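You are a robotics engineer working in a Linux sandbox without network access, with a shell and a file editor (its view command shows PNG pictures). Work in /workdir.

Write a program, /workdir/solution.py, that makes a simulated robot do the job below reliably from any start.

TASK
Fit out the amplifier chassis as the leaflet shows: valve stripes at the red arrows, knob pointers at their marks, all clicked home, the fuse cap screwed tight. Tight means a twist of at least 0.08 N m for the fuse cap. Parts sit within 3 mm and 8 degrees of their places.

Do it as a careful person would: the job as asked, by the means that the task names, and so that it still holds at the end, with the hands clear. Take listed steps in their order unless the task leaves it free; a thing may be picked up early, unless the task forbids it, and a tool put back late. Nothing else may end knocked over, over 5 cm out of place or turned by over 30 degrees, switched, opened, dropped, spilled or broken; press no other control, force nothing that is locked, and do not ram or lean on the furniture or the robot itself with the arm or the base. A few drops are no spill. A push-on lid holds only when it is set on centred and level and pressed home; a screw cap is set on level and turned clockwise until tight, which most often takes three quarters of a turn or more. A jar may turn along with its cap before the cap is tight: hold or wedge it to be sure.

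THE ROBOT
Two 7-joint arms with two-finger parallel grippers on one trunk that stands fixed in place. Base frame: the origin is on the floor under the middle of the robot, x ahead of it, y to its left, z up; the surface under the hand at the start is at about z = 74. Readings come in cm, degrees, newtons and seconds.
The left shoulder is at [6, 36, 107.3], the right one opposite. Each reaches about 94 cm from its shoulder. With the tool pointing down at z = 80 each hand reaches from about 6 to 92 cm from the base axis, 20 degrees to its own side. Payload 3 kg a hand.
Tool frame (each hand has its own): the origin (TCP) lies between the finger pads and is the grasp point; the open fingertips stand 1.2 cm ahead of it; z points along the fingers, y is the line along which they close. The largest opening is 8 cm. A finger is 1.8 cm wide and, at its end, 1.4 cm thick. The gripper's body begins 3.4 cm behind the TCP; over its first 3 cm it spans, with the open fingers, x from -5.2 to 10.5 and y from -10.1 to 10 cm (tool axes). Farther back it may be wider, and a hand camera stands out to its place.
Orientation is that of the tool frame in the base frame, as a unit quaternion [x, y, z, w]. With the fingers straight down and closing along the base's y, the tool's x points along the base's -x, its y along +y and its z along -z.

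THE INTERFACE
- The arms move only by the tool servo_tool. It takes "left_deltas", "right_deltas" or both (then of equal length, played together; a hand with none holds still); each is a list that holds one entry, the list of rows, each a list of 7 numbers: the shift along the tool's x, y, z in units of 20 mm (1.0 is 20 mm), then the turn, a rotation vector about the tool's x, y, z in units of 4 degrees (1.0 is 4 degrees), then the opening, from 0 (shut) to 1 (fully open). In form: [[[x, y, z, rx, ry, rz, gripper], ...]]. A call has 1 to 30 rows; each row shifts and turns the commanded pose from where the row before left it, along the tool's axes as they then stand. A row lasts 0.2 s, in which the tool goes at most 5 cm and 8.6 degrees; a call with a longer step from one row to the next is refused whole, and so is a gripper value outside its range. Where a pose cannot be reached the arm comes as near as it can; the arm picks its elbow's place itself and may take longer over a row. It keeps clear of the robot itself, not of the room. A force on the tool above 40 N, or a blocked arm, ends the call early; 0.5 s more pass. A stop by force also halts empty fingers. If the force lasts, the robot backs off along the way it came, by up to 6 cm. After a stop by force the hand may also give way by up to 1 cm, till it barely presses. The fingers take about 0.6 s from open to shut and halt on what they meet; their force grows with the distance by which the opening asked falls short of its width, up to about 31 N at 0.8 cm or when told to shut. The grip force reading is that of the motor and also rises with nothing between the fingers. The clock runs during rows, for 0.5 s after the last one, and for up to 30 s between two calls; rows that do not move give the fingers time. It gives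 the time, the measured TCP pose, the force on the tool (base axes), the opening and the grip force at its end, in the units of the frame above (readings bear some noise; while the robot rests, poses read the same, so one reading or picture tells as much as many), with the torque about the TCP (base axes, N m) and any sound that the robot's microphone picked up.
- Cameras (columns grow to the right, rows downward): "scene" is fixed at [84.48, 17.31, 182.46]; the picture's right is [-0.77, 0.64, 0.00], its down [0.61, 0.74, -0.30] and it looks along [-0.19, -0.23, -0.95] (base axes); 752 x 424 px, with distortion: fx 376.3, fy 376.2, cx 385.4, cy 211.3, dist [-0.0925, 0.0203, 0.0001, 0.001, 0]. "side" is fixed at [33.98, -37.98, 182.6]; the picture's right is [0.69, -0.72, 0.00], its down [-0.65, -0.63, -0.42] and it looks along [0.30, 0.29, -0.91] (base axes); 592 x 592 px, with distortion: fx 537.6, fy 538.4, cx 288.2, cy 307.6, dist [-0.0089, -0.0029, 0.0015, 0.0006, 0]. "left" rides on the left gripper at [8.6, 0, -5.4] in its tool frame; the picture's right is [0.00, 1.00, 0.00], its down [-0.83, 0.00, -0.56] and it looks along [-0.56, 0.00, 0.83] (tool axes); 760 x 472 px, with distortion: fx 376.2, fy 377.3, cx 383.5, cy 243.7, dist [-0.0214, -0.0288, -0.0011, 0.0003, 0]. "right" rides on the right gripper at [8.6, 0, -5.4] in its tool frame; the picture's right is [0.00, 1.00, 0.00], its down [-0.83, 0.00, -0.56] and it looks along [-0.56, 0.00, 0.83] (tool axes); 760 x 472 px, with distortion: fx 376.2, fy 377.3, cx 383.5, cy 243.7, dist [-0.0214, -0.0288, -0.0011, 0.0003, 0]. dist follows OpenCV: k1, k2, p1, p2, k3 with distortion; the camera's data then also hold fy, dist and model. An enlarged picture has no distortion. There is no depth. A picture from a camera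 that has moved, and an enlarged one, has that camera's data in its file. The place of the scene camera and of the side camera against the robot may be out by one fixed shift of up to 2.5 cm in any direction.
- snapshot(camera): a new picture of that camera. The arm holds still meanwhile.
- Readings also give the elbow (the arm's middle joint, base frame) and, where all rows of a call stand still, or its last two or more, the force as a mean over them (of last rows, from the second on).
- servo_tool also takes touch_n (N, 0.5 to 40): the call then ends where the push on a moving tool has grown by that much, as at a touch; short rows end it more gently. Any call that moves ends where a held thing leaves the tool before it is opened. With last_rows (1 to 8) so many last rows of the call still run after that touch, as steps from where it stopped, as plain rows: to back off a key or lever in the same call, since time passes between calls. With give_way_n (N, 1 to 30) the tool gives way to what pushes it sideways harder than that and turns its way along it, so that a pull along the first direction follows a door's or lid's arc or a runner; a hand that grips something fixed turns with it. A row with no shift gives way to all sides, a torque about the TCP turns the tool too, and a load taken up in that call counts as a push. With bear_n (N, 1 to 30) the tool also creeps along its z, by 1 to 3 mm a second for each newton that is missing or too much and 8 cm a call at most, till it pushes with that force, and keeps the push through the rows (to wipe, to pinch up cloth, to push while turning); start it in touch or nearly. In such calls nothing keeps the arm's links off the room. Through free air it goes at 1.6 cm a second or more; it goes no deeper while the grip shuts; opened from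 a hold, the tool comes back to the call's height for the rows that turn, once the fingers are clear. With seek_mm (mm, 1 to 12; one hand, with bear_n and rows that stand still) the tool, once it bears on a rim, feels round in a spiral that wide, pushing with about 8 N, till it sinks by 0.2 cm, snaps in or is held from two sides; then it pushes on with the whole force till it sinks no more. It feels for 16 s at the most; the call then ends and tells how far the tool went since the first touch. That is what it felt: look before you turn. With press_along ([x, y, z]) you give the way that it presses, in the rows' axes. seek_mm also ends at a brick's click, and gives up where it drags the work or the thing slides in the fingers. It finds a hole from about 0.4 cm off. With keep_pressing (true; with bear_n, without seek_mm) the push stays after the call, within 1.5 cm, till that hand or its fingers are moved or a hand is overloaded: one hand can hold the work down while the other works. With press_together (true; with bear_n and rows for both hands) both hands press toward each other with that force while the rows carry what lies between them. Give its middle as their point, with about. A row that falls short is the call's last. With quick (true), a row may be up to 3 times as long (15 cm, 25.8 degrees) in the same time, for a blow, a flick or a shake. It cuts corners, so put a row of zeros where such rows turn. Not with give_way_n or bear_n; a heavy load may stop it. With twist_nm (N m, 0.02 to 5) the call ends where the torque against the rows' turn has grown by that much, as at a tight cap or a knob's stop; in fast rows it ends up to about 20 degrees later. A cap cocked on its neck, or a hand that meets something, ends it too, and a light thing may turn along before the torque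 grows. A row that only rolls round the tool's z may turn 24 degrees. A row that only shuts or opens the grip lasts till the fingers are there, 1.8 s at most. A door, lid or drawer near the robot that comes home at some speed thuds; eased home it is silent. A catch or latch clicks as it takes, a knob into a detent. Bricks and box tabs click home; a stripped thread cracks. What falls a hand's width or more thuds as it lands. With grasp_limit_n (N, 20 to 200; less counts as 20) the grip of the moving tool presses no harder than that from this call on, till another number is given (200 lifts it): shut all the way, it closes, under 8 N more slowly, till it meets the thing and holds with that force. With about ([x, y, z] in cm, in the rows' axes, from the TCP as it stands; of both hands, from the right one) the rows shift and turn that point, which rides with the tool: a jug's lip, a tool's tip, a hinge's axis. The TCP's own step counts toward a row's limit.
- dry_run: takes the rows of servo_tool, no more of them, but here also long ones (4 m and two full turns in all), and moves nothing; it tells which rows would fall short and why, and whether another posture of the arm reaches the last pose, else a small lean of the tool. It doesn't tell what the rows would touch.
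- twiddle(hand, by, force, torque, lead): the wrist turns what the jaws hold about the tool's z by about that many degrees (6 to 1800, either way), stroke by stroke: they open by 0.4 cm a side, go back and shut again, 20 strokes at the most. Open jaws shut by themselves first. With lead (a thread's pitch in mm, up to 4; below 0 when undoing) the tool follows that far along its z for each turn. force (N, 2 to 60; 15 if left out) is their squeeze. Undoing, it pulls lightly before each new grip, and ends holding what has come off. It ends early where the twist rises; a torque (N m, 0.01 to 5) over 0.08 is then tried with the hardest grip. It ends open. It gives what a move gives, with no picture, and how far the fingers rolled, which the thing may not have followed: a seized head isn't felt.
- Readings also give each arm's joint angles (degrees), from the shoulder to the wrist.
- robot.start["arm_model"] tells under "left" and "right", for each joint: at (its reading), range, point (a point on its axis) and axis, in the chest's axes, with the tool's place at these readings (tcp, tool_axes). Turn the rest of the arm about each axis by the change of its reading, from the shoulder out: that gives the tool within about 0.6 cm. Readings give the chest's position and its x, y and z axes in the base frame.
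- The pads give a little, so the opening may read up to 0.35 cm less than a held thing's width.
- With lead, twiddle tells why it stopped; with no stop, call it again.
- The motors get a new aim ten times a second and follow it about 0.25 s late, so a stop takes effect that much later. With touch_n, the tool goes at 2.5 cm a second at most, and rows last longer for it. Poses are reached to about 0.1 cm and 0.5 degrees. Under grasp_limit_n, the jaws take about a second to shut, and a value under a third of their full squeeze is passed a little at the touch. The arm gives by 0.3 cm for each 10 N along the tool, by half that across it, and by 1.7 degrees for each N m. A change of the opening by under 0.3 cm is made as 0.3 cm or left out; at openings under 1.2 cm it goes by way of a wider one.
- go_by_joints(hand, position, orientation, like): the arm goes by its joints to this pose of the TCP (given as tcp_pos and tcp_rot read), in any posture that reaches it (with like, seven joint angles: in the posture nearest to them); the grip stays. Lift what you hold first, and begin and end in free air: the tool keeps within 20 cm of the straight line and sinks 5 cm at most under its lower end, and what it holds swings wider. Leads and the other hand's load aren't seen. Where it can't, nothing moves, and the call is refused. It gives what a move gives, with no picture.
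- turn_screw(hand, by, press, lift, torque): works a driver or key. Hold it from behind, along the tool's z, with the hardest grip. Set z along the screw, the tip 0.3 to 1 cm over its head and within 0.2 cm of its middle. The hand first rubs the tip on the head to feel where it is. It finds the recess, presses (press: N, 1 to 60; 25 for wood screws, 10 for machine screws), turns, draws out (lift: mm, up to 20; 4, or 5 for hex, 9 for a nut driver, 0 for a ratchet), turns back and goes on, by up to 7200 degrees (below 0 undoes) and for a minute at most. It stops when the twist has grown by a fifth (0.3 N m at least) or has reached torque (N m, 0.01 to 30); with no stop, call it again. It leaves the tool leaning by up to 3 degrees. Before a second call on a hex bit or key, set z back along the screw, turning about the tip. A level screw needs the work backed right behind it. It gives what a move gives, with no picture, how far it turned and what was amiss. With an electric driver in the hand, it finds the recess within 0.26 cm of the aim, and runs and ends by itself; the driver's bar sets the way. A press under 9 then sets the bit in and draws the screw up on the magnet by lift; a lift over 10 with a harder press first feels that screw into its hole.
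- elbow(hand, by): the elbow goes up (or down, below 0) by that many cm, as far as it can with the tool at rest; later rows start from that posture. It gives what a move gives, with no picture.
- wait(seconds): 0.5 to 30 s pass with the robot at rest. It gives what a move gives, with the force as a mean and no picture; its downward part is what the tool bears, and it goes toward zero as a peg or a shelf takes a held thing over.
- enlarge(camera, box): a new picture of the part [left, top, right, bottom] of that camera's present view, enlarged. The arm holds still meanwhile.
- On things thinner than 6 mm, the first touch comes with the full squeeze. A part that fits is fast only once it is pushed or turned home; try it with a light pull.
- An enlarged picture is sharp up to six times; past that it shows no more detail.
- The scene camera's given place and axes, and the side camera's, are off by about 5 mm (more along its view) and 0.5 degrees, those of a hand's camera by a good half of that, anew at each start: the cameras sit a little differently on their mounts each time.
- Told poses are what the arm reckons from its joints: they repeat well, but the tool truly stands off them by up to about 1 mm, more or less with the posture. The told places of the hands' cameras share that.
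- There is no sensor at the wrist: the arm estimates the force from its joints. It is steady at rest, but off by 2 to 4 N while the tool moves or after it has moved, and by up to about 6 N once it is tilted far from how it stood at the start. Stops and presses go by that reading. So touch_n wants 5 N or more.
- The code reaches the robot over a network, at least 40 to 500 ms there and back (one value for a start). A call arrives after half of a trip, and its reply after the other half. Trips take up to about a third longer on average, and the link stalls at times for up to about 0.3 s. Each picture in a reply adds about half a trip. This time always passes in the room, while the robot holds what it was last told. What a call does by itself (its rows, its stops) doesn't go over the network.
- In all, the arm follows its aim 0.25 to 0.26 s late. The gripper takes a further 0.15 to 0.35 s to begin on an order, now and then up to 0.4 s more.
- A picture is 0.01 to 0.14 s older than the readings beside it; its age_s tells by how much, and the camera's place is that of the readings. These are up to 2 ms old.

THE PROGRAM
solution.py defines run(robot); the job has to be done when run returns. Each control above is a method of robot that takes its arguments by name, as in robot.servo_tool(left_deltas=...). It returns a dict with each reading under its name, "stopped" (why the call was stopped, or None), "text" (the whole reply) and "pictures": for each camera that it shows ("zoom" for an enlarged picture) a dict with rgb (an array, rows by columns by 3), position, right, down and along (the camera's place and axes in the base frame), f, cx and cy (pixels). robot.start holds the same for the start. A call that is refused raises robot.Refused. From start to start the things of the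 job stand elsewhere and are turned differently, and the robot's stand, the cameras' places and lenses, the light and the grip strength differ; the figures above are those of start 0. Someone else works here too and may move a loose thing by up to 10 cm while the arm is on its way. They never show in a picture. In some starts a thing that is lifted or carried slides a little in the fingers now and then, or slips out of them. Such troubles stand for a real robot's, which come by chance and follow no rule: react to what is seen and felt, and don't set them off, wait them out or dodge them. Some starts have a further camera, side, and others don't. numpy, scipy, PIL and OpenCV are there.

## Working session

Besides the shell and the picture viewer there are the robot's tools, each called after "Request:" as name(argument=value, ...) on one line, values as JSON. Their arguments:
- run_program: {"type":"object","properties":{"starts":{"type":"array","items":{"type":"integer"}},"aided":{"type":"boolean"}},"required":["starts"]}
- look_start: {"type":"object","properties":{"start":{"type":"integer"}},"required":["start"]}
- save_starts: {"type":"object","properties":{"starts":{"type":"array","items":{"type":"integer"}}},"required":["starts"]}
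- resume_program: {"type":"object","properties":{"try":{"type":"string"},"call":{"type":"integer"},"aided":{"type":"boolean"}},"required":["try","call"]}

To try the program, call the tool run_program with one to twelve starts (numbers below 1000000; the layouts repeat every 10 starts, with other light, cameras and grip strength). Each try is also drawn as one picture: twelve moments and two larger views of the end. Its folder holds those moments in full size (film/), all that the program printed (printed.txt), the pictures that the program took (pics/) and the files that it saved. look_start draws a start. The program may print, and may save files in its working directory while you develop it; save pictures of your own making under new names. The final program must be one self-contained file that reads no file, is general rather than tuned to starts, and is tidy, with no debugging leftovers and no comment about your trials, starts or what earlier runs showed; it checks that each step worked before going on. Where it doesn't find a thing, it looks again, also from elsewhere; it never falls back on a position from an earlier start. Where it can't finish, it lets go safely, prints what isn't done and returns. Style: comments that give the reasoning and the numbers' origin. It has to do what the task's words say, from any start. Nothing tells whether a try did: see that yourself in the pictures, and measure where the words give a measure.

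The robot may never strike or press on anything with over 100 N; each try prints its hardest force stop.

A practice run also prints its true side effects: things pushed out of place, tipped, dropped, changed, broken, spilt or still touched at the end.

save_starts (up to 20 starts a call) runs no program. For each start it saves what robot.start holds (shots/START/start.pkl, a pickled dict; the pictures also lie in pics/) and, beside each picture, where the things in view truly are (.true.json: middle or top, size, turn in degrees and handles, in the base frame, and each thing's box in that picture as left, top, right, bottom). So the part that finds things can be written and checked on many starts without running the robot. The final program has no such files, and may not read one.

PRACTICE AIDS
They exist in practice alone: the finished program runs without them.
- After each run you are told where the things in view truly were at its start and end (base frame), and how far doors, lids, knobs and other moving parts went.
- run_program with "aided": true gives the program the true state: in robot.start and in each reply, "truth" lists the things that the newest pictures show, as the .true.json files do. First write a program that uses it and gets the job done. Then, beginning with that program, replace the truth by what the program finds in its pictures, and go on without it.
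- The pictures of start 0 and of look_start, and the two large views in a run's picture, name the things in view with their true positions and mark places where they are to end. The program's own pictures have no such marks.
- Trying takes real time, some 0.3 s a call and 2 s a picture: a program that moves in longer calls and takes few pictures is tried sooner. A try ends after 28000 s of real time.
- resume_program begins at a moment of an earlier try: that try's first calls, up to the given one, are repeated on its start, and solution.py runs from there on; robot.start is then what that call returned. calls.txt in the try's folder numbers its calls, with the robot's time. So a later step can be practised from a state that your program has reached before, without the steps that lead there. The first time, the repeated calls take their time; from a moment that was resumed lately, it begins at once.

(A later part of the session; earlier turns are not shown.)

```bash
cd /workdir && cat src/10_base.py src/25_things.py src/50_arm.py
```

```text
"""Fit out the valve amplifier chassis.

Lengths are in cm, angles in degrees, forces in N.  A pose is a 4 x 4 matrix in the base frame.
"""
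import contextlib
import copy
import itertools
import re
from dataclasses import dataclass
from functools import cached_property, lru_cache

import cv2
import numpy as np
from scipy import linalg, ndimage, sparse
from scipy.spatial.transform import Rotation

# ---------------------------------------------------------------------------------------------
# Geometry (most helpers take stacks of vectors or poses as well as single ones)
# ---------------------------------------------------------------------------------------------

UP = np.array([0.0, 0.0, 1.0])
DOWN = np.diag([-1.0, 1.0, -1.0])  # tool axes with the fingers down, closing along the base's y
CELL = 0.2                         # side of a cell of the height maps
CORNER = np.array([10.0, -90.0])   # they cover all that the hands can reach on the table
MAP_SIZE = (550, 900)


def norm(v):
    return np.linalg.norm(v, axis=-1)


def unit(v):
    return v / np.maximum(norm(v), 1e-9)[..., None]


def dot(a, b):
    return np.sum(a * b, axis=-1)


def wrap(degrees):
    return (degrees + 180.0) % 360.0 - 180.0


def heading(degrees):
    """The level unit vector at this angle from the base's x."""
    angle = np.radians(degrees)
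    return np.stack([np.cos(angle), np.sin(angle), np.zeros_like(angle)], axis=-1)


def bearing(v):
    return np.degrees(np.arctan2(v[..., 1], v[..., 0]))


def angle_between(a, b):
    return np.degrees(np.arccos(np.clip(dot(unit(a), unit(b)), -1.0, 1.0)))


def turn(vector):
    """The rotation matrix of a rotation vector in degrees."""
    vector = np.asarray(vector, float)
    matrices = Rotation.from_rotvec(vector.reshape(-1, 3), degrees=True).as_matrix()
    return matrices.reshape(vector.shape + (3,))


def yawed(degrees):
    return turn(np.multiply.outer(degrees, UP))


def swing(a, b):
    """The rotation vector of the shortest turn from direction a to direction b."""
    axis = np.cross(a, b) + [1e-7, 0.0, 0.0]  # opposite directions need some axis too
    return unit(axis) * angle_between(a, b)[..., None]


def frame(axes=np.eye(3), place=np.zeros(3)):
    axes, place = np.asarray(axes, float), np.asarray(place, float)
    pose = np.zeros(np.broadcast_shapes(axes.shape[:-2], place.shape[:-1]) + (4, 4))
    pose[..., :3, :3], pose[..., :3, 3], pose[..., 3, 3] = axes, place, 1.0
    return pose


def place_of(pose):
    return pose[..., :3, 3]


def axis_of(pose):
    return pose[..., :3, 2]


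def shifted(pose, by):
    return frame(pose[..., :3, :3], place_of(pose) + by)


def carry(pose, points):
    """Points given in a pose's own frame, in the frame that the pose is given in."""
    return np.asarray(points) @ np.swapaxes(pose[..., :3, :3], -1, -2) + place_of(pose)[..., None, :]


def grid(*axes):
    return np.stack(np.meshgrid(*axes, indexing="ij"), axis=-1).reshape(-1, len(axes)).astype(float)


def corners(x, y, z):
    return grid(x, y, z)


def cells_of(points):
    index = np.rint((points[..., :2] - CORNER) / CELL).astype(int)
    return np.clip(index[..., 0], 0, MAP_SIZE[0] - 1), np.clip(index[..., 1], 0, MAP_SIZE[1] - 1)


# ---------------------------------------------------------------------------------------------
# The things of the job.  Their sizes were measured in close pictures from the hands' cameras.
# ---------------------------------------------------------------------------------------------

@dataclass(eq=False)
class Kind:
    name: str
    shape: Turned
    body: tuple              # (from, to, radius) of the stretches of its hull, from the foot up
    stations: tuple          # heights on its axis at which the fingers may take it
    sunk: float = 0.0        # how deep its foot lies under the top of the holder that it comes in
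    mark: str = ""           # "stripe" or "pointer"; that lies on the +x side of the part's frame
    ink: int = 1             # 1 for a light mark, -1 for a dark one
    stands: bool = True      # whether it can stand on its foot
    topsy: bool = False      # and on its head

    @property
    def length(self):
        return self.shape.length

    @property
    def radius(self):
        return max(radius for _, _, radius in self.body)

    @cached_property
    def skin(self):
        """Points all over its hull, closer together than the cells of a height map."""
        hoops = [(z, radius) for z0, z1, radius in self.body for z in np.linspace(z0, z1, 2 + int((z1 - z0) / 0.12))]
        hoops += [(z, r) for z0, z1, radius in self.body for z in (z0, z1) for r in np.arange(0.0, radius, 0.12)]
        return np.concatenate([circle(0, 0, z - self.length / 2, radius, 80)[:, :3] for z, radius in hoops])

    def foot(self, pose):
        return place_of(pose) - self.length / 2 * axis_of(pose)

    def hull(self, pose):
        """Points on hoops around it."""
        rims = [circle(0, 0, z - self.length / 2, radius, 12)[:, :3]
                for z0, z1, radius in self.body for z in np.linspace(z0, z1, 2 + int((z1 - z0) / 1.5))]
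        return carry(pose, np.concatenate(rims))


def large_valve(name, length, colour):
    low, high = 3.1 + np.multiply([0.197, 0.745], length - 3.1)  # the mica discs at the ends of its anode
    dome = length - 0.58
    shape = Turned(length, solids=[(1.21, 3.09, 1.58), (low, high, 0.86)], glass=[(3.14, dome, 1.36)], dome=(dome, 1.36),
                   rings=[(1.21, 1.58), (3.09, 1.58), (3.14, 1.36), (low, 1.25), (high, 1.25), (dome, 1.36)],
                   paint=[(colour, 1.21, 3.09, 1.58)])
    return Kind(name, shape, ((0.0, 1.2, 1.0), (1.2, 3.1, 1.58), (3.1, length, 1.38)),
                stations=(length - 1.5, length - 2.5, length / 2, 2.1), sunk=1.15, mark="stripe")


def knob(name, colour, length=1.8, radius=1.13, bore=0.35, **more):
    shape = Turned(length, solids=[(0.0, length - 0.45, radius), (length - 0.45, length - 0.03, radius - 0.04)],
                   rings=[(0.0, bore), (0.0, radius), (length - 0.45, radius), (length - 0.03, radius - 0.04)],
                   paint=[(colour, length, length, 0.7), (colour.replace("cream", "grey"), 0.0, length - 0.2, radius)])
    return Kind(name, shape, ((0.0, length, radius),), stations=(length - 0.7, length - 0.3), topsy=True, **more)


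OUTPUT_VALVE = large_valve("output valve", 9.3, "dark")
RECTIFIER = large_valve("rectifier valve", 7.7, "orange")
SMALL_VALVE = Kind("small valve",
                   Turned(5.7, solids=[(1.75, 4.46, 0.62)], glass=[(0.7, 5.3, 0.96)], dome=(5.3, 0.96),
                          rings=[(1.75, 0.9), (4.46, 0.9), (5.3, 0.96)], paint=[("mirror", 1.9, 4.3, 0.62)]),
                   ((0.0, 0.7, 0.6), (0.7, 5.7, 0.98)), stations=(4.5, 3.7, 2.9), sunk=0.7)
CAN = Kind("screening can",
           Turned(6.5, solids=[(0.0, 6.5, 1.38)], paint=[("mirror", 0.5, 6.0, 1.38), ("mirror", 6.5, 6.5, 0.95)],
                  rings=[(0.0, 1.38), (0.0, 1.17), (6.17, 1.38), (6.5, 1.37), (6.5, 0.49)]),
           ((0.0, 6.5, 1.39),), stations=(5.3, 4.3, 3.3), topsy=True)
CAPACITOR = Kind("filter capacitor",
                 Turned(5.8, solids=[(0.06, 5.55, 1.74)], sinks=True, paint=[("blue", 0.3, 4.4, 1.74), ("yellow", 4.8, 5.0, 1.74)],
                        rings=[(0.06, 1.74), (4.64, 1.74), (5.15, 1.74), (5.55, 1.74), (5.8, 1.35)]),
                 ((0.0, 5.8, 1.75),), stations=(4.6, 3.8, 2.9), topsy=True)
FUSE = Kind("fuse",
            Turned(3.2, solids=[(0.0, 0.5, 0.3), (2.7, 3.2, 0.3)], glass=[(0.5, 2.7, 0.28)], sinks=True,
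                   rings=[(z, 0.3) for z in (0.0, 0.5, 2.7, 3.2)], paint=[("mirror", 0.0, 0.5, 0.3), ("mirror", 2.7, 3.2, 0.3)]),
            ((0.0, 3.2, 0.3),), stations=(3.0,), sunk=1.2, stands=False)
FUSE_CAP = knob("fuse cap", "dark", length=2.15, radius=1.17, bore=0.8)
KNOBS = [knob(f"{name} knob", colour, mark="pointer", ink=ink) for name, colour, ink in
         [("red", "red", 1), ("blue", "blue", 1), ("green", "green", 1), ("yellow", "yellow", -1), ("white", "cream", -1)]]


@dataclass(eq=False)
class Seat:
    kind: Kind
    spot: tuple              # on the chassis' top, in the chassis' frame
    mouth: float             # height over the top at which the part's foot first meets something
    depth: float             # height of its foot over the top when it is home
    entered: float           # a light push leaves it under this height over its home only if it is past all rims
    facing: float = None     # where its mark has to point, from the chassis' x
    clicks: bool = True
    lean: float = 5.5        # how far it may lean there

    def pose(self, chassis, foot=None, spin=None):
        """The part's pose when home, or with its foot at another height or with another spin."""
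        height = (self.depth if foot is None else foot) + self.kind.length / 2
        return chassis @ frame(yawed((self.facing or 0.0) if spin is None else spin), [*self.spot, height])


# The chassis' frame is at the middle of its top, with x from the knobs to the large valves.
LARGE_SOCKETS = [(5.6, 12.5), (5.6, 6.0), (5.6, -0.5)]
SMALL_SOCKETS = [(-1.8, 12.5), (-1.8, 6.5), (-1.8, 0.5)]
CLAMPS = [(-1.8, -5.8), (-1.8, -12.4)]
SHAFTS = [(-7.3, 13.0 - 5.3 * k) for k in range(5)]
HOLDER = (-7.6, -13.5)
FITTINGS = [(LARGE_SOCKETS, 1.75, 1.25), (SMALL_SOCKETS, 1.15, 0.85), (CLAMPS, 2.15, 1.5), (SHAFTS, 0.5, 1.45),
            ([HOLDER], 0.8, 2.2)]  # with their radii and heights
TRANSFORMER = ((2.8, 10.0), (-15.0, -6.5), (0.0, 6.1))

# The leaflet's steps, in its order.  Stripes face the arrows in front of the sockets; the knobs'
# marks lie behind them.  The heights were felt with the parts; a valve's pins bind as high up as
# its socket's rim, so that only the firm push tells whether they have entered.
SEATS = [*(Seat(kind, spot, 1.24, 0.35, 1.3, 180.0) for kind, spot in zip((OUTPUT_VALVE, OUTPUT_VALVE, RECTIFIER), LARGE_SOCKETS)),
         *(Seat(SMALL_VALVE, spot, 0.84, 0.35, 1.0, lean=2.5) for spot in SMALL_SOCKETS),  # or the can won't go over it
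         *(Seat(CAN, spot, 6.05, 0.15, 0.45) for spot in SMALL_SOCKETS),
         *(Seat(CAPACITOR, spot, 1.5, 0.1, 1.28) for spot in CLAMPS),
         Seat(FUSE, HOLDER, 2.2, 0.1, 1.2, clicks=False, lean=12.0), Seat(FUSE_CAP, HOLDER, 3.3, 1.52, 0.58, clicks=False, lean=12.0),
         *(Seat(kind, spot, 1.42, 0.4, 0.5, 0.0) for kind, spot in zip(KNOBS, SHAFTS))]

CHASSIS = Flat([*(circle(*spot, 0.07, r) for spot in SHAFTS for r in (1.569, 1.248)),
                *(circle(*spot, 1.31, r) for spot in LARGE_SOCKETS for r in (1.686, 0.957)),
                *(circle(*spot, 0.91, r) for spot in SMALL_SOCKETS for r in (1.109, 0.647)),
                *(circle(*spot, 1.56, r) for spot in CLAMPS for r in (2.084, 1.847)),
                line((-5.14, -15, 0.07), (-5.14, 15, 0.07), 20)])
CHASSIS_OUTLINE = Flat([rectangle((-10, 10), (-16, 16), 0.0), line((-5.14, -15, 0), (-5.14, 15, 0), 30),
                        *(circle(*spot, 0.0, 1.4, 8) for spot in SHAFTS),
                        *(circle(*spot, 1.24, 0.96, 8) for spot in LARGE_SOCKETS),
                        *(circle(*spot, 1.49, 1.85, 12) for spot in CLAMPS)])
CHASSIS_HEIGHT, MAT_HEIGHT = 4.5, 0.8


@dataclass(eq=False)
class Holder:
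    """A wooden block with holes, in which parts come.  Its frame is at the middle of its top."""
    width: float
    length: float
    height: float
    holes: tuple
    bore: float
    takes: tuple

    @cached_property
    def shape(self):
        x, y = self.width / 2, self.length / 2
        spots = grid([0.5 - x, x - 0.5], np.linspace(0.5 - y, y - 0.5, 8), [0.0])
        return Flat([rectangle((-x, x), (-y, y), 0.0, 0.5)], [("wood", spots)])


HOLDERS = [Holder(5.4, 21.0, 1.4, (-7.0, 0.0, 7.0), 1.1, (OUTPUT_VALVE, RECTIFIER)),
           Holder(5.0, 21.0, 1.2, (-7.0, 0.0, 7.0), 0.7, (SMALL_VALVE,)),
           Holder(3.6, 3.6, 1.2, (0.0,), 0.4, (FUSE,))]

# An A3 sheet that leans back by 30 degrees; its frame is on the table under the middle of its foot.
LEAFLET_CORNERS = np.array([(0.0, -21.0, 1.0), (0.0, 21.0, 1.0), (14.85, 21.0, 26.7), (14.85, -21.0, 26.7)])
LEAFLET = Flat([line(a, b, 30) for a, b in zip(LEAFLET_CORNERS, np.roll(LEAFLET_CORNERS, 1, 0))])


# ---------------------------------------------------------------------------------------------
# An arm with its hand and camera
# ---------------------------------------------------------------------------------------------

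class Mishap(Exception):
    """A step didn't work out.  With a place, things there may not be as they were thought to be."""

    def __init__(self, why, place=None):
        super().__init__(why)
        self.place = place


class Lost(Mishap):
    """A part isn't where, or as, it was thought to be."""

    def __init__(self, part, why):
        super().__init__(f"the {part.kind.name} {why}", part.place)
        part.seat, part.fast = None, False


class Moved(Mishap):
    """The chassis has been moved."""


class Missing(Mishap):
    """No part has been found for a seat."""

    def __init__(self, seat):
        super().__init__(f"no {seat.kind.name} is to be seen")
        self.seat = seat


class Stuck(Mishap):
    """The hands can't get at a part."""


def finger_points():
    """The skin of the finger on the +y side, from its pad; it thickens towards the hand."""
    points = []
    for z in (1.2, 0.7, 0.1, -0.6, -1.4, -2.3, -3.2):
        thick = np.interp(z, [-2.3, 1.2], [2.6, 1.4])
        points += [grid([-0.95, 0.95], [0.0, thick / 2, thick], [z]), grid([-0.32, 0.32], [0.0, thick], [z])]
    return np.concatenate(points)


def body_points():
    """The skin of the gripper's body, the box on its back, the camera with its bracket and the wrist."""
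    across = np.linspace(-10.1, 10.1, 17)
    points = [grid([-2.1, -0.7, 0.7, 2.1], across, [-3.4]), grid([-5.2, -3.8], [-1.7, 0.0, 1.7], [-4.9, -6.6, -8.3])]
    points += [grid([-half, half], across, [z]) for z, half in ((-4.8, 2.3), (-6.3, 2.5), (-8.0, 2.8), (-10.0, 3.2))]
    points += [grid([x], [-2.2, -0.7, 0.7, 2.2], [z]) for x, z in
               ((4.5, -8.6), (6.0, -7.8), (7.6, -6.6), (8.6, -5.6), (9.7, -5.2), (10.6, -6.2), (11.3, -7.3), (9.5, -9.0))]
    return np.concatenate(points + [circle(0, 0, z, 4.7, 14)[:, :3] for z in (-11.0, -13.5, -16.0)])


FINGER, BODY = finger_points(), body_points()
BOWL = np.concatenate([circle(0, 0, -np.cos(a), np.sin(a), n)[:, :3] for a, n in ((0.0, 1), (0.6, 7), (1.2, 11))])


def fingers(openings):
    """The skins of both fingers in the tool's frame, for one opening or for each of several."""
    one = FINGER + np.multiply.outer(openings, [0.0, 0.5, 0.0])[..., None, :]
    return np.concatenate([one, one * [1, -1, 1]], axis=-2)


class Arm:
    def __init__(self, robot, side):
        self.robot, self.side, self.reply = robot, side, robot.start
        self.sign = 1.0 if side == "left" else -1.0
        self.shoulder = np.add(robot.start["chest position"], robot.start["arm_model"][side]["point"][0])
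        camera = robot.start["pictures"][side]
        told = frame(np.transpose([camera[k] for k in ("right", "down", "along")]), camera["position"])
        self.lens = np.linalg.inv(self.tool) @ told
        self.f, self.centre = camera["f"], np.array([camera["cx"], camera["cy"]])
        self.size = np.array(camera["rgb"].shape[1::-1])
        self.mount, self.white = np.eye(4), np.ones(3)  # the camera's errors; calibrate() sets them
        self.aperture = 8.0                             # the opening asked
        self.load, self.hold = None, None               # the part in the fingers, and its pose in the tool's frame
        self.touched = None                             # the part that it took last
        self.home = frame(DOWN, self.shoulder + [32.0, 12.0 * self.sign, 0.0])  # clear of the other arm's work

    @property
    def tool(self):
        return frame(Rotation.from_quat(self.reply[self.side + "_tcp_rot"]).as_matrix(), self.reply[self.side + "_tcp_pos"])

    @property
    def opening(self):
        return self.reply[self.side + "_opening"]

    @property
    def wound(self):
        """Whether joints 1 and 3, which line up when the upper arm is upright, have turned far against each other."""
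        return abs(self.reply[self.side + "_joint angles"][2]) > 80.0

    def is_at(self, pose):
        error = np.linalg.inv(pose) @ self.tool
        return norm(place_of(error)) < 0.25 and np.degrees(Rotation.from_matrix(error[:3, :3]).magnitude()) < 1.5

    # ---- what it can reach

    def posture(self, poses):
        """The strain (infinite out of reach) and the skin of the wrist for these poses of the tool.

        The lengths and ranges are those of robot.start["arm_model"]: upper arm 32.66, forearm 39.28
        with a kink of 12.1 degrees, and the last joint's axis 8.8 from the wrist, 20.7 behind the
        TCP.  The elbow is taken to stand upright over the line from shoulder to wrist.
        """
        along, x = axis_of(poses), poses[..., :3, 0]
        flange = place_of(poses) - 20.7 * along
        forearm = unit(flange - self.shoulder)
        for _ in range(8):
            back = unit(dot(forearm, along)[..., None] * along - forearm)
            wrist = flange + 8.8 * back
            reach, out = norm(wrist - self.shoulder), unit((wrist - self.shoulder) * [1, 1, 0])
            bend = np.arccos(np.clip((reach ** 2 + 39.28 ** 2 - 32.66 ** 2) / (2 * reach * 39.28), -1, 1))
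            pitch = (np.arccos((wrist - self.shoulder)[..., 2] / reach) + bend + np.radians(12.1))[..., None]
            forearm = np.sin(pitch) * out + np.cos(pitch) * UP
        left = np.cross(along, back)
        roll, flex = angle_between(left, np.cross(UP, out)), angle_between(forearm, along)
        twist = wrap(self.sign * np.degrees(np.arctan2(-dot(np.cross(back, x), along), dot(back, x))) + 45.0)
        # Each of these runs from 0, where it is easy, to 1 at a limit that leaves some room to spare.
        strains = np.stack([(reach - 66.0) / 5.8, (32.0 - reach) / 8.0, (roll - 50.0) / 50.0, (35.0 - flex) / 20.0,
                            (flex - 130.0) / 30.0, (np.abs(twist) - 110.0) / 40.0,
                            (-self.sign * poses[..., 1, 3] - 8.0) / 16.0]).clip(0.0)
        strain = np.where(strains.max(0) < 1.0, np.square(strains).sum(0), np.inf)
        joints = np.stack([wrist, wrist + 8.0 * left, wrist + 7.0 * left - 11.0 * forearm, flange], axis=-2)
        return strain, (joints[..., None, :] + 5.8 * BOWL).reshape(joints.shape[:-2] + (-1, 3))

    def between(self, start, goal, stride):
        """Poses from one to another, turning the way round that the last joint's range allows."""
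        ends = []
        for pose in (start, goal):
            lean = swing(-UP, axis_of(pose))
            yaw = bearing((turn(-lean) @ pose[:3, :3] @ DOWN)[:, 0])
            middle = bearing(place_of(pose) - self.shoulder) - 45.0 * self.sign
            ends.append(np.r_[place_of(pose), lean, middle + wrap(yaw - middle)])
        way = ends[1] - ends[0]
        degrees = min(8.0, 3.0 * stride)  # a row may turn by 8.6 degrees
        steps = np.linspace(*ends, int(max(norm(way[:3]) / stride, (norm(way[3:6]) + abs(way[6])) / degrees)) + 2)
        return frame(turn(steps[:, 3:6]) @ yawed(steps[:, 6]) @ DOWN, steps[:, :3])

    # ---- moving

    def follow(self, poses, **how):
        """Go through these poses from the first one on.  Tells why the arm stopped early, if it did."""
        steps = np.linalg.inv(poses[:-1]) @ poses[1:]
        rows = np.c_[place_of(steps) / 2.0, Rotation.from_matrix(steps[:, :3, :3]).as_rotvec(degrees=True) / 4.0,
                     np.full(len(steps), self.aperture / 8.0)]
        for first in range(0, len(rows), 30):
            self.reply = self.robot.servo_tool(**{self.side + "_deltas": [rows[first:first + 30].tolist()]}, **how)
            self.listen()
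            self.check_load()
            if self.reply["stopped"]:
                break
        return self.reply["stopped"]

    def listen(self):
        """A part snaps as it goes home, and pops if it comes loose again."""
        sounds = re.findall("snap|pop", " ".join(re.findall("heard.*", self.reply["text"])))
        if sounds and self.touched:
            self.touched.fast = sounds[-1] == "snap"

    def check_load(self):
        if self.load and (self.opening < self.load.kind.radius or "left the tool" in (self.reply["stopped"] or "")):
            part, self.load = self.load, None
            part.pose = self.tool @ self.hold
            raise Lost(part, "slipped out of the fingers")

    def glide(self, goal, stride=3.0, **how):
        return self.follow(self.between(self.tool, goal, stride), **how)

    def push(self, goal, force):
        """Go on in short rows until the push has grown by that much.

        If it never does, the arm may be left bent like a spring; that is taken out again.
        """
        if not self.glide(goal, 0.11, touch_n=force):
            self.follow(self.between(goal, self.tool, 0.5))

    def unwind(self):
        """Rise well above the bench and go home by the joints, into the posture of the start."""
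        self.glide(shifted(self.tool, max(102.0 - self.tool[2, 3], 0.0) * UP), 2.0)
        for _ in range(2):
            try:
                self.reply = self.robot.go_by_joints(hand=self.side, position=place_of(self.home).tolist(),
                                                     orientation=Rotation.from_matrix(self.home[:3, :3]).as_quat().tolist(),
                                                     like=self.robot.start[self.side + "_joint angles"])
                return self.check_load()
            except self.robot.Refused:
                self.glide(self.home)

    def grip(self, aperture):
        self.aperture = aperture
        self.follow(np.array([self.tool] * 2))

    # ---- looking

    def viewpoints(self, target, azimuth, slant, distance):
        """Poses of the tool from which the camera looks at a point along these headings and slants."""
        axes = yawed(azimuth) @ turn(np.outer(20.0 - slant, [0, 1, 0])) @ DOWN  # 20 degrees in, the fingers are out of the way
        ray = heading(azimuth) * np.sin(np.radians(slant))[:, None] - np.outer(np.cos(np.radians(slant)), UP)
        return frame(axes, target - distance[:, None] * ray - axes @ place_of(self.lens))

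    def picture(self, target, width):
        """An enlarged picture that is about that many cm wide at a point."""
        x, y, depth = carry(np.linalg.inv(self.tool @ self.lens), [target])[0]
        half = self.size / 2 * np.clip(width * self.f / depth / self.size[0], 1 / 6, 1)
        middle = np.clip(self.centre + self.f * np.array([x, y]) / depth, half, self.size - half)
        reply = self.robot.enlarge(camera=self.side, box=[int(v) for v in np.r_[middle - half, middle + half]])
        view = View(reply["pictures"]["zoom"], self, target)
        for finger in np.split(fingers(self.opening + 0.1), 2):
            view.hide(carry(view.tool, finger * [1.15, 1.0, 1.0] + 0.1 * UP))
        return view
```

```bash
cd /workdir && cp -r src keep/src_031 && for s in 11 14 13; do echo "== $s"; grep -nE "set up|Trouble|===|twiddle|torque|SEAT FAILED" runs/031_start$s/printed.txt | cut -c1-260 | grep -vE "'torque': 0.15" ; grep -E "'torque': 0.15" runs/031_start$s/printed.txt | tail -4 | cut -c1-420; done
```

```text
== 11
13:  set up #25 [ 66.5  -11.07  79.44] tilt 0.0/-149 spin 0.1 [array([ 0.07, -0.24, -0.32]), array([ 0.03, -0.08, -0.38])] [array([ 0.24,  0.11, -0.3 ]), array([ 0.25, -0.18, -0.06])]
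35:=== 0 output valve #88 t=184 real=147
48:=== 1 output valve #115 t=278 real=203
69:=== 2 rectifier valve #154 t=378 real=274
82:=== 3 small valve #177 t=435 real=317
95:=== 4 small valve #198 t=482 real=355
108:=== 5 small valve #220 t=534 real=399
137:=== 6 screening can #276 t=680 real=501
157:=== 7 screening can #310 t=786 real=590
179:=== 8 screening can #350 t=898 real=673
221:=== 9 filter capacitor #424 t=1124 real=834
242:=== 10 filter capacitor #464 t=1226 real=901
263:=== 11 fuse #503 t=1323 real=959
277:=== 12 fuse cap #525 t=1366 real=984
322:=== 13 red knob #619 t=1692 real=1201
335:=== 14 blue knob #640 t=1741 real=1234
354:=== 15 green knob #673 t=1813 real=1280
377:=== 16 yellow knob #716 t=1920 real=1343
398:=== 17 white knob #751 t=1992 real=1392
402:Trouble: the white knob isn't where it was.
414:Trouble: the white knob slipped out of the fingers.
    #610 t=1643 r {'hand': 'right', 'by': 45.0, 'force': 15.0, 'torque': 0.15, 'lead': 1.5} p=[58.96, -24.68, 83.27] F=[-2.2, -1.4, -0.4] o=3.74 g=0.1 fingers rolled: 45.0 strokes: 1
    #612 t=1661 r {'hand': 'right', 'by': 45.0, 'force': 15.0, 'torque': 0.15, 'lead': 1.5} p=[58.94, -24.66, 83.31] F=[-1.4, -0.8, 1.5] o=3.65 g=0.0 fingers rolled: 45.0 strokes: 2
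    #614 t=1675 r {'hand': 'right', 'by': 45.0, 'force': 15.0, 'torque': 0.15, 'lead': 1.5} p=[58.98, -24.6, 83.28] F=[-3.4, 0.3, -1.3] o=3.6 g=0.0 fingers rolled: 1.0 strokes: 2 stopped: the twist at the wrist rose to the torque asked for
    #616 t=1689 r {'hand': 'right', 'by': 45.0, 'force': 15.0, 'torque': 0.15, 'lead': 1.5} p=[58.99, -24.6, 83.28] F=[-2.7, 0.0, 0.7] o=3.6 g=0.0 fingers rolled: 2.0 strokes: 2 stopped: the twist at the wrist rose to the torque asked for
== 14
13:  set up #25 [ 76.43 -11.    79.38] tilt 0.0/-116 spin -0.0 [array([-0.11,  0.08, -0.51]), array([-0.17,  0.17,  0.68])] [array([ 0.33, -0.22, -0.19]), array([-0.06, -0.03,  0.17])]
33:=== 0 output valve #86 t=182 real=122
46:=== 1 output valve #107 t=257 real=173
59:=== 2 rectifier valve #132 t=316 real=217
80:=== 3 small valve #180 t=447 real=300
95:=== 4 small valve #205 t=509 real=342
108:=== 5 small valve #226 t=554 real=378
121:=== 6 screening can #247 t=602 real=415
140:=== 7 screening can #280 t=701 real=489
171:=== 8 screening can #340 t=872 real=606
200:=== 9 filter capacitor #388 t=1008 real=704
213:=== 10 filter capacitor #412 t=1067 real=739
234:=== 11 fuse #451 t=1161 real=801
246:=== 12 fuse cap #470 t=1205 real=826
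284:=== 13 red knob #547 t=1485 real=1029
297:=== 14 blue knob #568 t=1536 real=1060
310:=== 15 green knob #589 t=1585 real=1094
333:=== 16 yellow knob #632 t=1696 real=1152
354:=== 17 white knob #673 t=1801 real=1214
    #538 t=1446 r {'hand': 'right', 'by': 45.0, 'force': 15.0, 'torque': 0.15, 'lead': 1.5} p=[68.81, -24.47, 83.28] F=[1.7, -0.1, 2.8] o=3.58 g=0.1 fingers rolled: 45.0 strokes: 2
    #540 t=1454 r {'hand': 'right', 'by': 45.0, 'force': 15.0, 'torque': 0.15, 'lead': 1.5} p=[68.82, -24.48, 83.3] F=[1.0, -0.2, 2.0] o=3.62 g=0.1 fingers rolled: 45.0 strokes: 1
    #542 t=1468 r {'hand': 'right', 'by': 45.0, 'force': 15.0, 'torque': 0.15, 'lead': 1.5} p=[68.88, -24.45, 83.3] F=[0.9, -0.1, 1.0] o=3.6 g=0.0 fingers rolled: 2.0 strokes: 2 stopped: the twist at the wrist rose to the torque asked for
    #544 t=1482 r {'hand': 'right', 'by': 45.0, 'force': 15.0, 'torque': 0.15, 'lead': 1.5} p=[68.84, -24.48, 83.29] F=[0.6, -0.3, 3.0] o=3.6 g=0.1 fingers rolled: 8.0 strokes: 2 stopped: the twist at the wrist rose to the torque asked for
== 13
13:  set up #31 [76.59 -0.99 79.42] tilt 0.0/-176 spin 0.1 [array([0.07, 0.04, 0.08]), array([ 0.02, -0.09, -0.15])] [array([ 0.3 , -0.13, -0.03]), array([ 0.04, -0.01, -0.05])]
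35:=== 0 output valve #94 t=212 real=157
48:=== 1 output valve #117 t=298 real=209
93:=== 2 rectifier valve #221 t=604 real=410
106:=== 3 small valve #244 t=659 real=453
119:=== 4 small valve #265 t=705 real=490
132:=== 5 small valve #286 t=754 real=530
225:=== 6 screening can #439 t=1120 real=916
241:=== 7 screening can #466 t=1201 real=959
255:=== 8 screening can #492 t=1278 real=1004
298:=== 9 filter capacitor #567 t=1500 real=1168
327:=== 10 filter capacitor #624 t=1650 real=1263
350:=== 11 fuse #671 t=1778 real=1337
362:=== 12 fuse cap #690 t=1821 real=1366
391:=== 13 red knob #742 t=2032 real=1539
404:=== 14 blue knob #766 t=2086 real=1573
421:=== 15 green knob #794 t=2156 real=1612
434:=== 16 yellow knob #815 t=2202 real=1639
455:=== 17 white knob #852 t=2282 real=1683
    #733 t=1980 r {'hand': 'right', 'by': 45.0, 'force': 15.0, 'torque': 0.15, 'lead': 1.5} p=[69.04, -14.59, 83.61] F=[0.7, 1.9, 0.0] o=3.61 g=0.0 fingers rolled: 45.0 strokes: 1
    #735 t=1997 r {'hand': 'right', 'by': 45.0, 'force': 15.0, 'torque': 0.15, 'lead': 1.5} p=[69.05, -14.51, 83.56] F=[0.1, 1.8, 1.3] o=3.59 g=0.1 fingers rolled: 45.0 strokes: 2
    #737 t=2014 r {'hand': 'right', 'by': 45.0, 'force': 15.0, 'torque': 0.15, 'lead': 1.5} p=[69.03, -14.58, 83.68] F=[0.9, 1.5, 0.6] o=3.57 g=0.1 fingers rolled: 33.0 strokes: 2 stopped: the twist at the wrist rose to the torque asked for
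    #739 t=2028 r {'hand': 'right', 'by': 45.0, 'force': 15.0, 'torque': 0.15, 'lead': 1.5} p=[69.09, -14.48, 83.72] F=[0.4, 0.9, 0.2] o=3.57 g=0.0 fingers rolled: 2.0 strokes: 2 stopped: the twist at the wrist rose to the torque asked for
```

View /workdir/runs/031_start11/film.png

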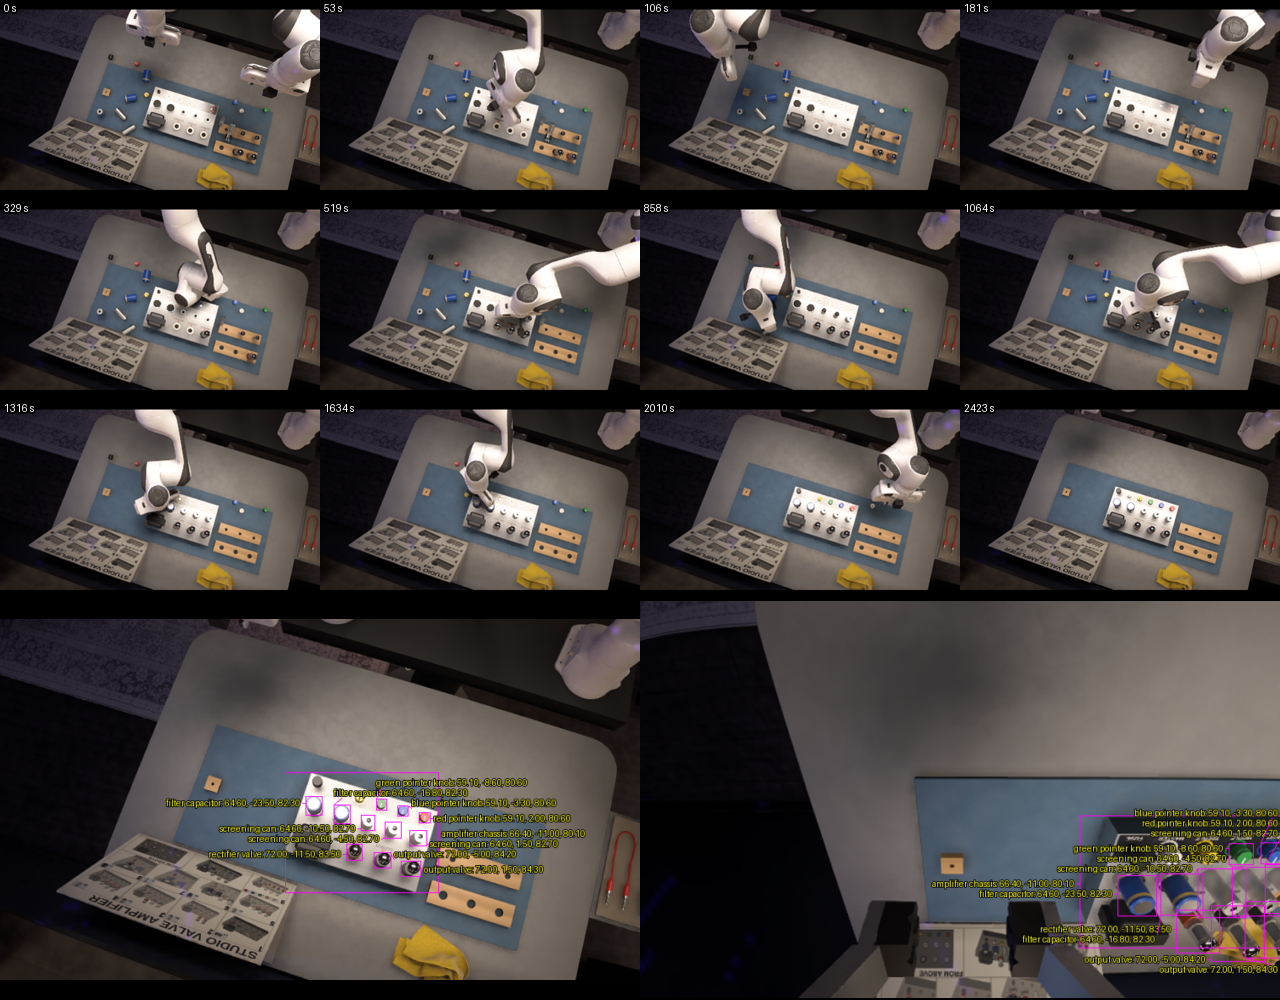

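```bash
cd /workdir && sed -n 398,440p runs/031_start11/printed.txt | cut -c1-330; for s in 11 14 13; do echo == $s; grep -E "===|press #" runs/031_start$s/printed.txt | awk '/===/{printf "\n%s %s:", $2, $3} /press/{printf " %s/%s", $4, $6}'; echo; done
```

```text
=== 17 white knob #751 t=1992 real=1392
  study #751-755 white knob views 2 score 0.95/0.63 [54.99 16.84 75.84] tilt 0.0/174 spin 17.8 marked True moved [ 0.11 -0.01  0.  ]  
  move #755 right cost 12.2 lean 0/0 w 2.3 op 3.1 from [54.99 16.84 76.44] to [ 59.19 -19.23  81.34] SEAT
  hover #757 score 0.11 shift [-0.    0.04  0.  ]
Trouble: the white knob isn't where it was.
  unwind #765 left [130.5, -29.3, -115.9, 132.5, -17.3, 35.9, -79.4]
    #767 t=2038 l {'hand': 'left', 'position': [38.01, 47.99, 107.31], 'orientation': [0.0, 1.0, 0.0, 0.0], 'like': [21.2, -6.4, 5.3, 120.3, 0.6, 66.1, 26.2]} p=[38.02, 47.96, 107.36] F=[2.3, -0.7, 0.5] o=3.07 g=0.1
found 18 #775 t=2054 real=1427 chassis [ 66.47 -11.01  79.44] tilt 0.0/-149 spin 0.2 holders 3
      white knob [53.82 11.9  75.84] tilt 0.0/134 spin -0.0 
  study #775-779 white knob views 2 score 0.89/0.67 [53.76 12.01 75.84] tilt 0.0/102 spin 34.6 marked True moved [-0.05  0.12 -0.  ]  
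  move #779 left cost 18.6 lean 22/23 w 2.3 op 4.3 from [53.71 11.83 76.9 ] to [ 59.05 -19.36  81.8 ] SEAT
  hover #781 score 0.75 shift [-0.   -0.05  0.  ]
    #783 t=2074 l {'touch_n': 7.0} p=[53.73, 11.85, 76.85] F=[1.0, -0.4, 1.2] o=4.29 g=0.1
  gripped #784 o=2.17 hold [-0.3   0.    0.98]
    #785 t=2077 l {'touch_n': 20.0} p=[53.7, 11.86, 78.5] F=[0.7, 0.9, -0.9] o=2.17 g=39.3
    #786 t=2080 l  p=[55.11, 3.63, 85.56] F=[2.4, 0.9, 1.9] o=0.0 g=31.1 stopped in row 10 (left hand): the held thing left the tool; the commanded pose is now the measured one
Trouble: the white knob slipped out of the fingers.
found 18 #795 t=2099 real=1454 chassis [ 66.47 -11.01  79.44] tilt 0.0/-149 spin 0.2 holders 3
      white knob [51.59  6.13 76.12] tilt 89.5/174 spin -1.9 
  study #795-800 white knob views 2 score 0.85/0.64 [51.62  6.16 76.05] tilt 89.9/175 spin 13.5 marked False moved [ 0.03  0.03 -0.06]  
  move #800 right cost 37.4 lean 0/0 w 2.3 op 4.3 from [51.42  6.18 76.32] to [44.66  2.86 75.54] 
  unwind #801 left [121.2, 46.0, -145.8, 152.6, 25.3, 70.0, -42.3]
    #803 t=2129 l {'hand': 'left', 'position': [38.01, 47.99, 107.31], 'orientation': [0.0, 1.0, 0.0, 0.0], 'like': [21.2, -6.4, 5.3, 120.3, 0.6, 66.1, 26.2]} p=[37.97, 48.02, 107.29] F=[3.5, -0.6, 2.6] o=0.0 g=31.1
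  hover #808 score 0.84 shift [ 0.08 -0.11  0.  ]
    #810 t=2144 r {'touch_n': 7.0} p=[51.46, 6.03, 76.35] F=[-1.3, 0.1, 0.5] o=4.32 g=0.1
  gripped #811 o=2.17 hold [-0.24 -0.    0.27]
    #812 t=2148 r {'touch_n': 20.0} p=[51.48, 6.07, 77.93] F=[-3.9, 2.5, 0.4] o=2.17 g=39.8
  held #814 score 0.77 shift [-0.    0.02  0.  ] spin 0.0 at [44.77  3.05 77.14] 
    #815 t=2157 r {'touch_n': 5.0} p=[44.58, 2.86, 75.52] F=[-4.6, -0.4, 0.3] o=2.17 g=39.7 stopped in row 27 (right hand): the force on the tool changed by as much as was asked; the commanded pose now lies on the row's line, as far along as the tool got
  study #817-823 white knob views 2 score 0.91/0.72 [44.79  3.05 75.22] tilt 89.7/-140 spin 47.8 marked False moved [ 0.05  0.   -0.03]  
  move #823 left cost 33.6 lean 52/38 w 2.3 op 4.3 from [43.78  2.19 75.78] to [44.9   3.55 76.36] 
  hover #829 score 0.85 shift [-0.1   0.07 -0.  ]
    #831 t=2202 l {'touch_n': 7.0} p=[43.72, 2.3, 75.75] F=[2.1, 1.7, 2.9] o=4.23 g=0.0
  gripped #832 o=2.15 hold [0.34 0.   1.32]
    #833 t=2205 l {'touch_n': 20.0} p=[43.75, 2.35, 77.4] F=[1.8, 1.8, -0.4] o=2.15 g=39.7
  held #835 score 0.82 shift [-0.01 -0.04 -0.01] spin 0.0 at [44.74  2.94 76.83] 
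    #836 t=2217 l {'touch_n': 5.0} p=[44.85, 3.51, 76.26] F=[1.5, -1.9, 2.6] o=2.15 g=39.7 stopped in row 27 (left hand): the force on the tool changed by as much as was asked; the commanded pose now lies on the row's line, as far along as the tool got
  study #838-842 white knob views 2 score 0.94/0.66 [45.05  2.8  75.04] tilt 0.0/18 spin 46.0 marked True moved [ 0.34 -0.19  0.02]  
  move #842 right cost 11.2 lean 0/0 w 2.3 op 3.1 from [45.05  2.8  75.64] to [ 59.19 -19.23  81.34] SEAT
  unwind #844 left [-144.0, 56.9, 132.9, 150.3, -38.9, 79.0, 14.2]
    #846 t=2245 l {'hand': 'left', 'position': [38.01, 47.99, 107.31], 'orientation': [0.0, 1.0, 0.0, 0.0], 'like': [21.2, -6.4, 5.3, 120.3, 0.6, 66.1, 26.2]} p=[38.05, 48.02, 107.32] F=[0.1, -1.8, 2.0] o=4.26 g=0.1
  hover #850 score 0.81 shift [ 0.11 -0.15 -0.  ]
    #852 t=2258 r {'touch_n': 7.0} p=[45.18, 2.76, 75.57] F=[-4.9, -2.3, -0.5] o=3.07 g=0.1
== 11

0 output: True/-0.04
1 output: True/-0.03
2 rectifier: True/-0.05
3 small: True/-0.16
4 small: True/-0.06
5 small: True/-0.05
6 screening: False/0.84 False/0.86 True/-0.05
7 screening: True/-0.06
8 screening: False/0.87 False/0.86 False/0.85 False/0.87 True/-0.03
9 filter: True/0.02
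10 filter: True/0.02
11 fuse: False/2.14 True/0.40
12 fuse: True/0.28
13 red: True/-0.05
14 blue: False/0.96 False/1.12 False/0.94 True/-0.07
15 green: True/-0.00
16 yellow: False/0.99 False/1.01 False/0.97 False/1.06 True/-0.03
17 white: False/1.04 True/-0.20
== 14

0 output: True/-0.09
1 output: True/-0.11
2 rectifier: True/0.00
3 small: True/-0.08
4 small: True/-0.15
5 small: True/-0.10
6 screening: False/0.82 True/-0.05
7 screening: True/-0.21
8 screening: False/0.84 False/0.82 True/-0.07
9 filter: True/0.02
10 filter: True/-0.00
11 fuse: True/-0.01
12 fuse: True/0.30
13 red: True/-0.13
14 blue: True/-0.08
15 green: True/0.03
16 yellow: True/-0.26
17 white: False/0.75 True/-0.04
== 13

0 output: True/-0.10
1 output: True/-0.05
2 rectifier: True/-0.08
3 small: True/-0.09
4 small: True/-0.08
5 small: False/0.51 False/0.51 False/0.50 False/0.52 False/0.49 False/0.51 False/0.48 False/0.50 False/0.54 False/0.54 False/0.55 False/0.55 False/0.51 False/0.58 False/0.53 False/0.65 False/0.57 False/0.54 False/0.58 False/0.58 True/-0.12
6 screening: True/-0.16
7 screening: True/-0.07
8 screening: False/0.80 False/0.78 False/0.80 False/0.78 True/-0.34
9 filter: True/0.04
10 filter: True/0.00
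11 fuse: True/0.45
12 fuse: True/0.35
13 red: True/-0.05
14 blue: False/1.03 True/-0.11
15 green: True/-0.10
16 yellow: False/0.97 False/0.95 False/1.00 False/0.97 True/-0.25
17 white: False/1.01 False/0.99 False/1.08 False/1.08 True/-0.05
```

```bash
cd /workdir && cat src/70_scout.py
```

```text
# ---------------------------------------------------------------------------------------------
# Getting about and looking.  One arm works at a time; the other waits at its home.
# ---------------------------------------------------------------------------------------------

TABLE = np.array([68.0, 0.0, 74.0])      # a point on the table, in the middle of what both arms reach


def seen_from(arm, target, azimuth, slant):
    """A liking for lines of sight with that slant, that far to the side of the one from the shoulder."""
    wish = np.cos(np.radians(slant)) * UP - np.sin(np.radians(slant)) * heading(bearing(target - arm.shoulder) + azimuth)
    return lambda rays: -angle_between(rays, wish) / 6.0


def unlike(views, part):
    """A liking for lines of sight that add most to the views taken of a part, and show its ends if it lies.

    A picture tells only in which plane through the eye the part's axis lies, so these planes should cross.
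    """
    axis, taken = axis_of(part.pose), [place_of(view.camera) - part.place for view in views]
    ends = 4.0 * (part.kind.topsy and part.tilt > 45.0)

    def liking(rays):
        news = [angle_between(rays, ray).clip(0.0, 65.0) / 28.0 + 3.0 * norm(np.cross(unit(np.cross(axis, rays)), unit(np.cross(axis, ray))))
                for ray in taken]
        return np.min(news or [0.0], axis=0) - np.abs(angle_between(rays, UP) - 36.0) / 20.0 + ends * np.abs(rays @ axis).clip(0.0, 0.55)
    return liking


class Scout:
    def __init__(self, robot):
        self.arms = [Arm(robot, "left"), Arm(robot, "right")]
        # Until the chassis is found, this stands for things of any height that may be on the table.
        self.bench = Bench(frame(place=TABLE + (MAT_HEIGHT + CHASSIS_HEIGHT) * UP))
        self.bench.fixed += 13.0

    def travel(self, arm, goal):
        room = Room(self.bench, arm.load)
        for mover, pose in [(other, other.home) for other in self.arms if other is not arm] + [(arm, goal)]:
            for attempt in range(4):  # a row that falls short is a call's last
                if mover.is_at(pose):
                    break
                if mover.wound or attempt == 2:
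                    mover.unwind()
                if why := mover.follow(room.route(mover, pose)):
                    raise Mishap(f"the {mover.side} arm was stopped on its way: {why}", place_of(mover.tool))
        if not arm.is_at(goal):
            raise Mishap(f"the {arm.side} arm doesn't reach {place_of(goal).round()}")

    def look(self, arms, target, width, distance, liking, part=None):
        """A picture of a point, or of the part there, from the best place that a hand can get to."""
        room = Room(self.bench, part)
        azimuth, slant, farther = grid(np.arange(0, 360, 15), np.arange(8, 58, 7), [0, 5, 10]).T
        choices = []
        for arm in arms:
            tools = arm.viewpoints(target, azimuth, slant, distance + farther)
            eyes = place_of(tools @ arm.lens)
            way = norm(place_of(tools) - place_of(arm.tool)) / 40.0 + angle_between(tools[:, :3, 0], arm.tool[:3, 0]) / 180.0
            costs = 2.0 * arm.posture(tools)[0] + 0.15 * farther + way - liking(unit(eyes - target))
            if part:
                costs += 6.0 * room.hidden(part.kind.hull(part.pose)[::5], eyes)
            costs[room.shortfall(arm, tools) > -1.0] = np.inf
            choices.append((costs.min(), arm, tools[costs.argmin()]))
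        cost, arm, tool = min(choices, key=lambda choice: choice[0])
        if np.isinf(cost):
            return []
        self.travel(arm, tool)
        return [arm.picture(target, width)]

    def arm_for(self, point):
        return min(self.arms, key=lambda arm: norm(point - arm.shoulder))

    def locate(self, uncalibrated=()):
        """Find the chassis in a wide picture; then fit it in close ones, and with it these arms' cameras.  Gives those."""
        for azimuth, arm in itertools.product((0.0, 40.0, -40.0), self.arms):
            target = TABLE + [0.0, 8.0 * arm.sign, 5.0]
            chassis = find_chassis(self.look([arm], target, 200.0, 42.0, seen_from(arm, target, azimuth, 25.0)), TABLE)
            if chassis is None:
                continue
            if not uncalibrated:  # its height is known by then
                chassis[2, 3] = self.bench.chassis[2, 3]
            self.bench.move_chassis(chassis)
            views = []
            for arm in sorted(self.arms, key=lambda other: other is not arm):
                target = place_of(chassis) + [0.0, 4.0 * arm.sign, 0.0]
                # Only views from different distances tell an error along the camera's axis from one of height.
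                for side, slant, distance in ((65, 36, 21), (0, 8, 42), (0, 45, 32), (-65, 36, 21)):
                    views += self.look([arm], target, 30.0, distance, seen_from(arm, target, side, slant))
            for view in views:
                self.bench.mask(view)
            chassis = calibrate(views, chassis, uncalibrated, 5.0 if uncalibrated else 0.002)
            if all(sight_chassis(view, chassis) is not None for view in views):
                self.bench.move_chassis(chassis)
                return views
        raise Mishap("the chassis is nowhere to be seen")

    def set_up(self):
        """Calibrate the cameras on the chassis.  Pictures leave its height in doubt by 0.3 cm, so that is felt."""
        views = self.locate(self.arms)
        spot = self.bench.chassis @ frame(DOWN, [-3.9, 3.5, 1.24])  # the fingertips on bare metal, 0.8 cm from any socket
        arm = self.arm_for(place_of(spot))
        arm.aperture = 0.0
        self.travel(arm, shifted(spot, 1.0 * UP))
        arm.glide(shifted(spot, -0.8 * UP), 0.085, touch_n=5.0)
        pressed = shifted(arm.tool, -0.5 * UP)  # after a touch the hand gives way; this bears on again with 5 to 10 N
        arm.glide(pressed, 0.1)
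        error = arm.tool[2, 3] - spot[2, 3]
        arm.follow(arm.between(pressed, shifted(spot, 4.0 * UP), 1.0))
        arm.aperture = 8.0
        if abs(error) < 0.6:
            self.bench.move_chassis(calibrate(views, shifted(self.bench.chassis, error * UP), self.arms, 0.002))

    def survey(self, slant=22.0):
        """Picture the table around the chassis, patch by patch and from two sides, and map it."""
        middle, views, wide = place_of(self.bench.chassis), [], []
        for arm in sorted(self.arms, key=lambda arm: arm.is_at(arm.home)):
            patches = [(-21, 9), (-21, 27), (-21, 44), (-4, 44), (-4, 27), (13, 27), (13, 44)]
            targets = [middle + [x, y * arm.sign, -3.8] for x, y in patches]
            for side, order in ((45.0, targets), (-45.0, targets[::-1])):
                for target in order:
                    views += self.look([arm], target, 36.0, 38.0, seen_from(arm, target, side, slant))
            target = middle + [0.0, 12.0 * arm.sign, 0.0]
            wide += self.look([arm], target, 200.0, 42.0, seen_from(arm, target, 0.0, slant + 3.0))
        self.bench.find_furniture(views + wide)
        self.bench.find_anew(views, middle + [-4.0, 0.0, 0.0], (27.0, 55.0))

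    def search_near(self, point):
        """Look around a point for the parts that are missing, also on the chassis."""
        target, arm, views = np.r_[point[:2], self.bench.supports()[cells_of(point)] + 1.0], self.arm_for(point), []
        for side, slant in ((60, 29), (0, 8), (0, 36), (-60, 29)):
            views += self.look([arm], target, 42.0, 36.0, seen_from(arm, target, side, slant))
        self.bench.find_anew(views, target, (14.7, 14.7))

    def study(self, part, views=()):
        """Look at a part closely, from more sides until its pose and its right end are sure and its mark is read."""
        kind, views = part.kind, list(views)
        part.marked, sure = part.marked and part.fast, False  # a part that is fast keeps its spin, even if its mark is hidden
        for count in range(2, 6):
            for _ in range(count - len(views)):
                views += self.look(self.arms, part.place, kind.length + 8.0, 20.0, unlike(views, part), part)
            for view in views:
                self.bench.mask(view, part)
            flips = (0.0, 180.0) if kind.topsy and not part.seat else (0.0,)
            poses = np.array([polish(views, kind, part.pose @ frame(turn([flip, 0.0, 0.0]))) for flip in flips])
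            merits = agreement(views, kind.shape, poses, bonus=1 / 300)  # the wrong way round it leaves a bore unexplained
            pose = poses[merits.argmax()]
            score = agreement(views, kind.shape, pose[None])[0]
            sure = score > SURE and (part.seat or self.bench.possible(kind, pose[None], part)[0])
            if sure:
                self.bench.put(part, self.bench.settle(views, kind, pose))
                if len(flips) > 1 and np.ptp(merits) < 0.11 or count == 2 and score < SURE + 0.25:
                    continue
                if not kind.mark or part.tilt > 45.0:
                    break
                if (pose := read_mark(views, kind, part.pose)) is not None:
                    part.pose, part.marked = pose, True
                    break
            elif count > 2:
                break
        if not sure:
            raise Lost(part, "isn't where it was")
```

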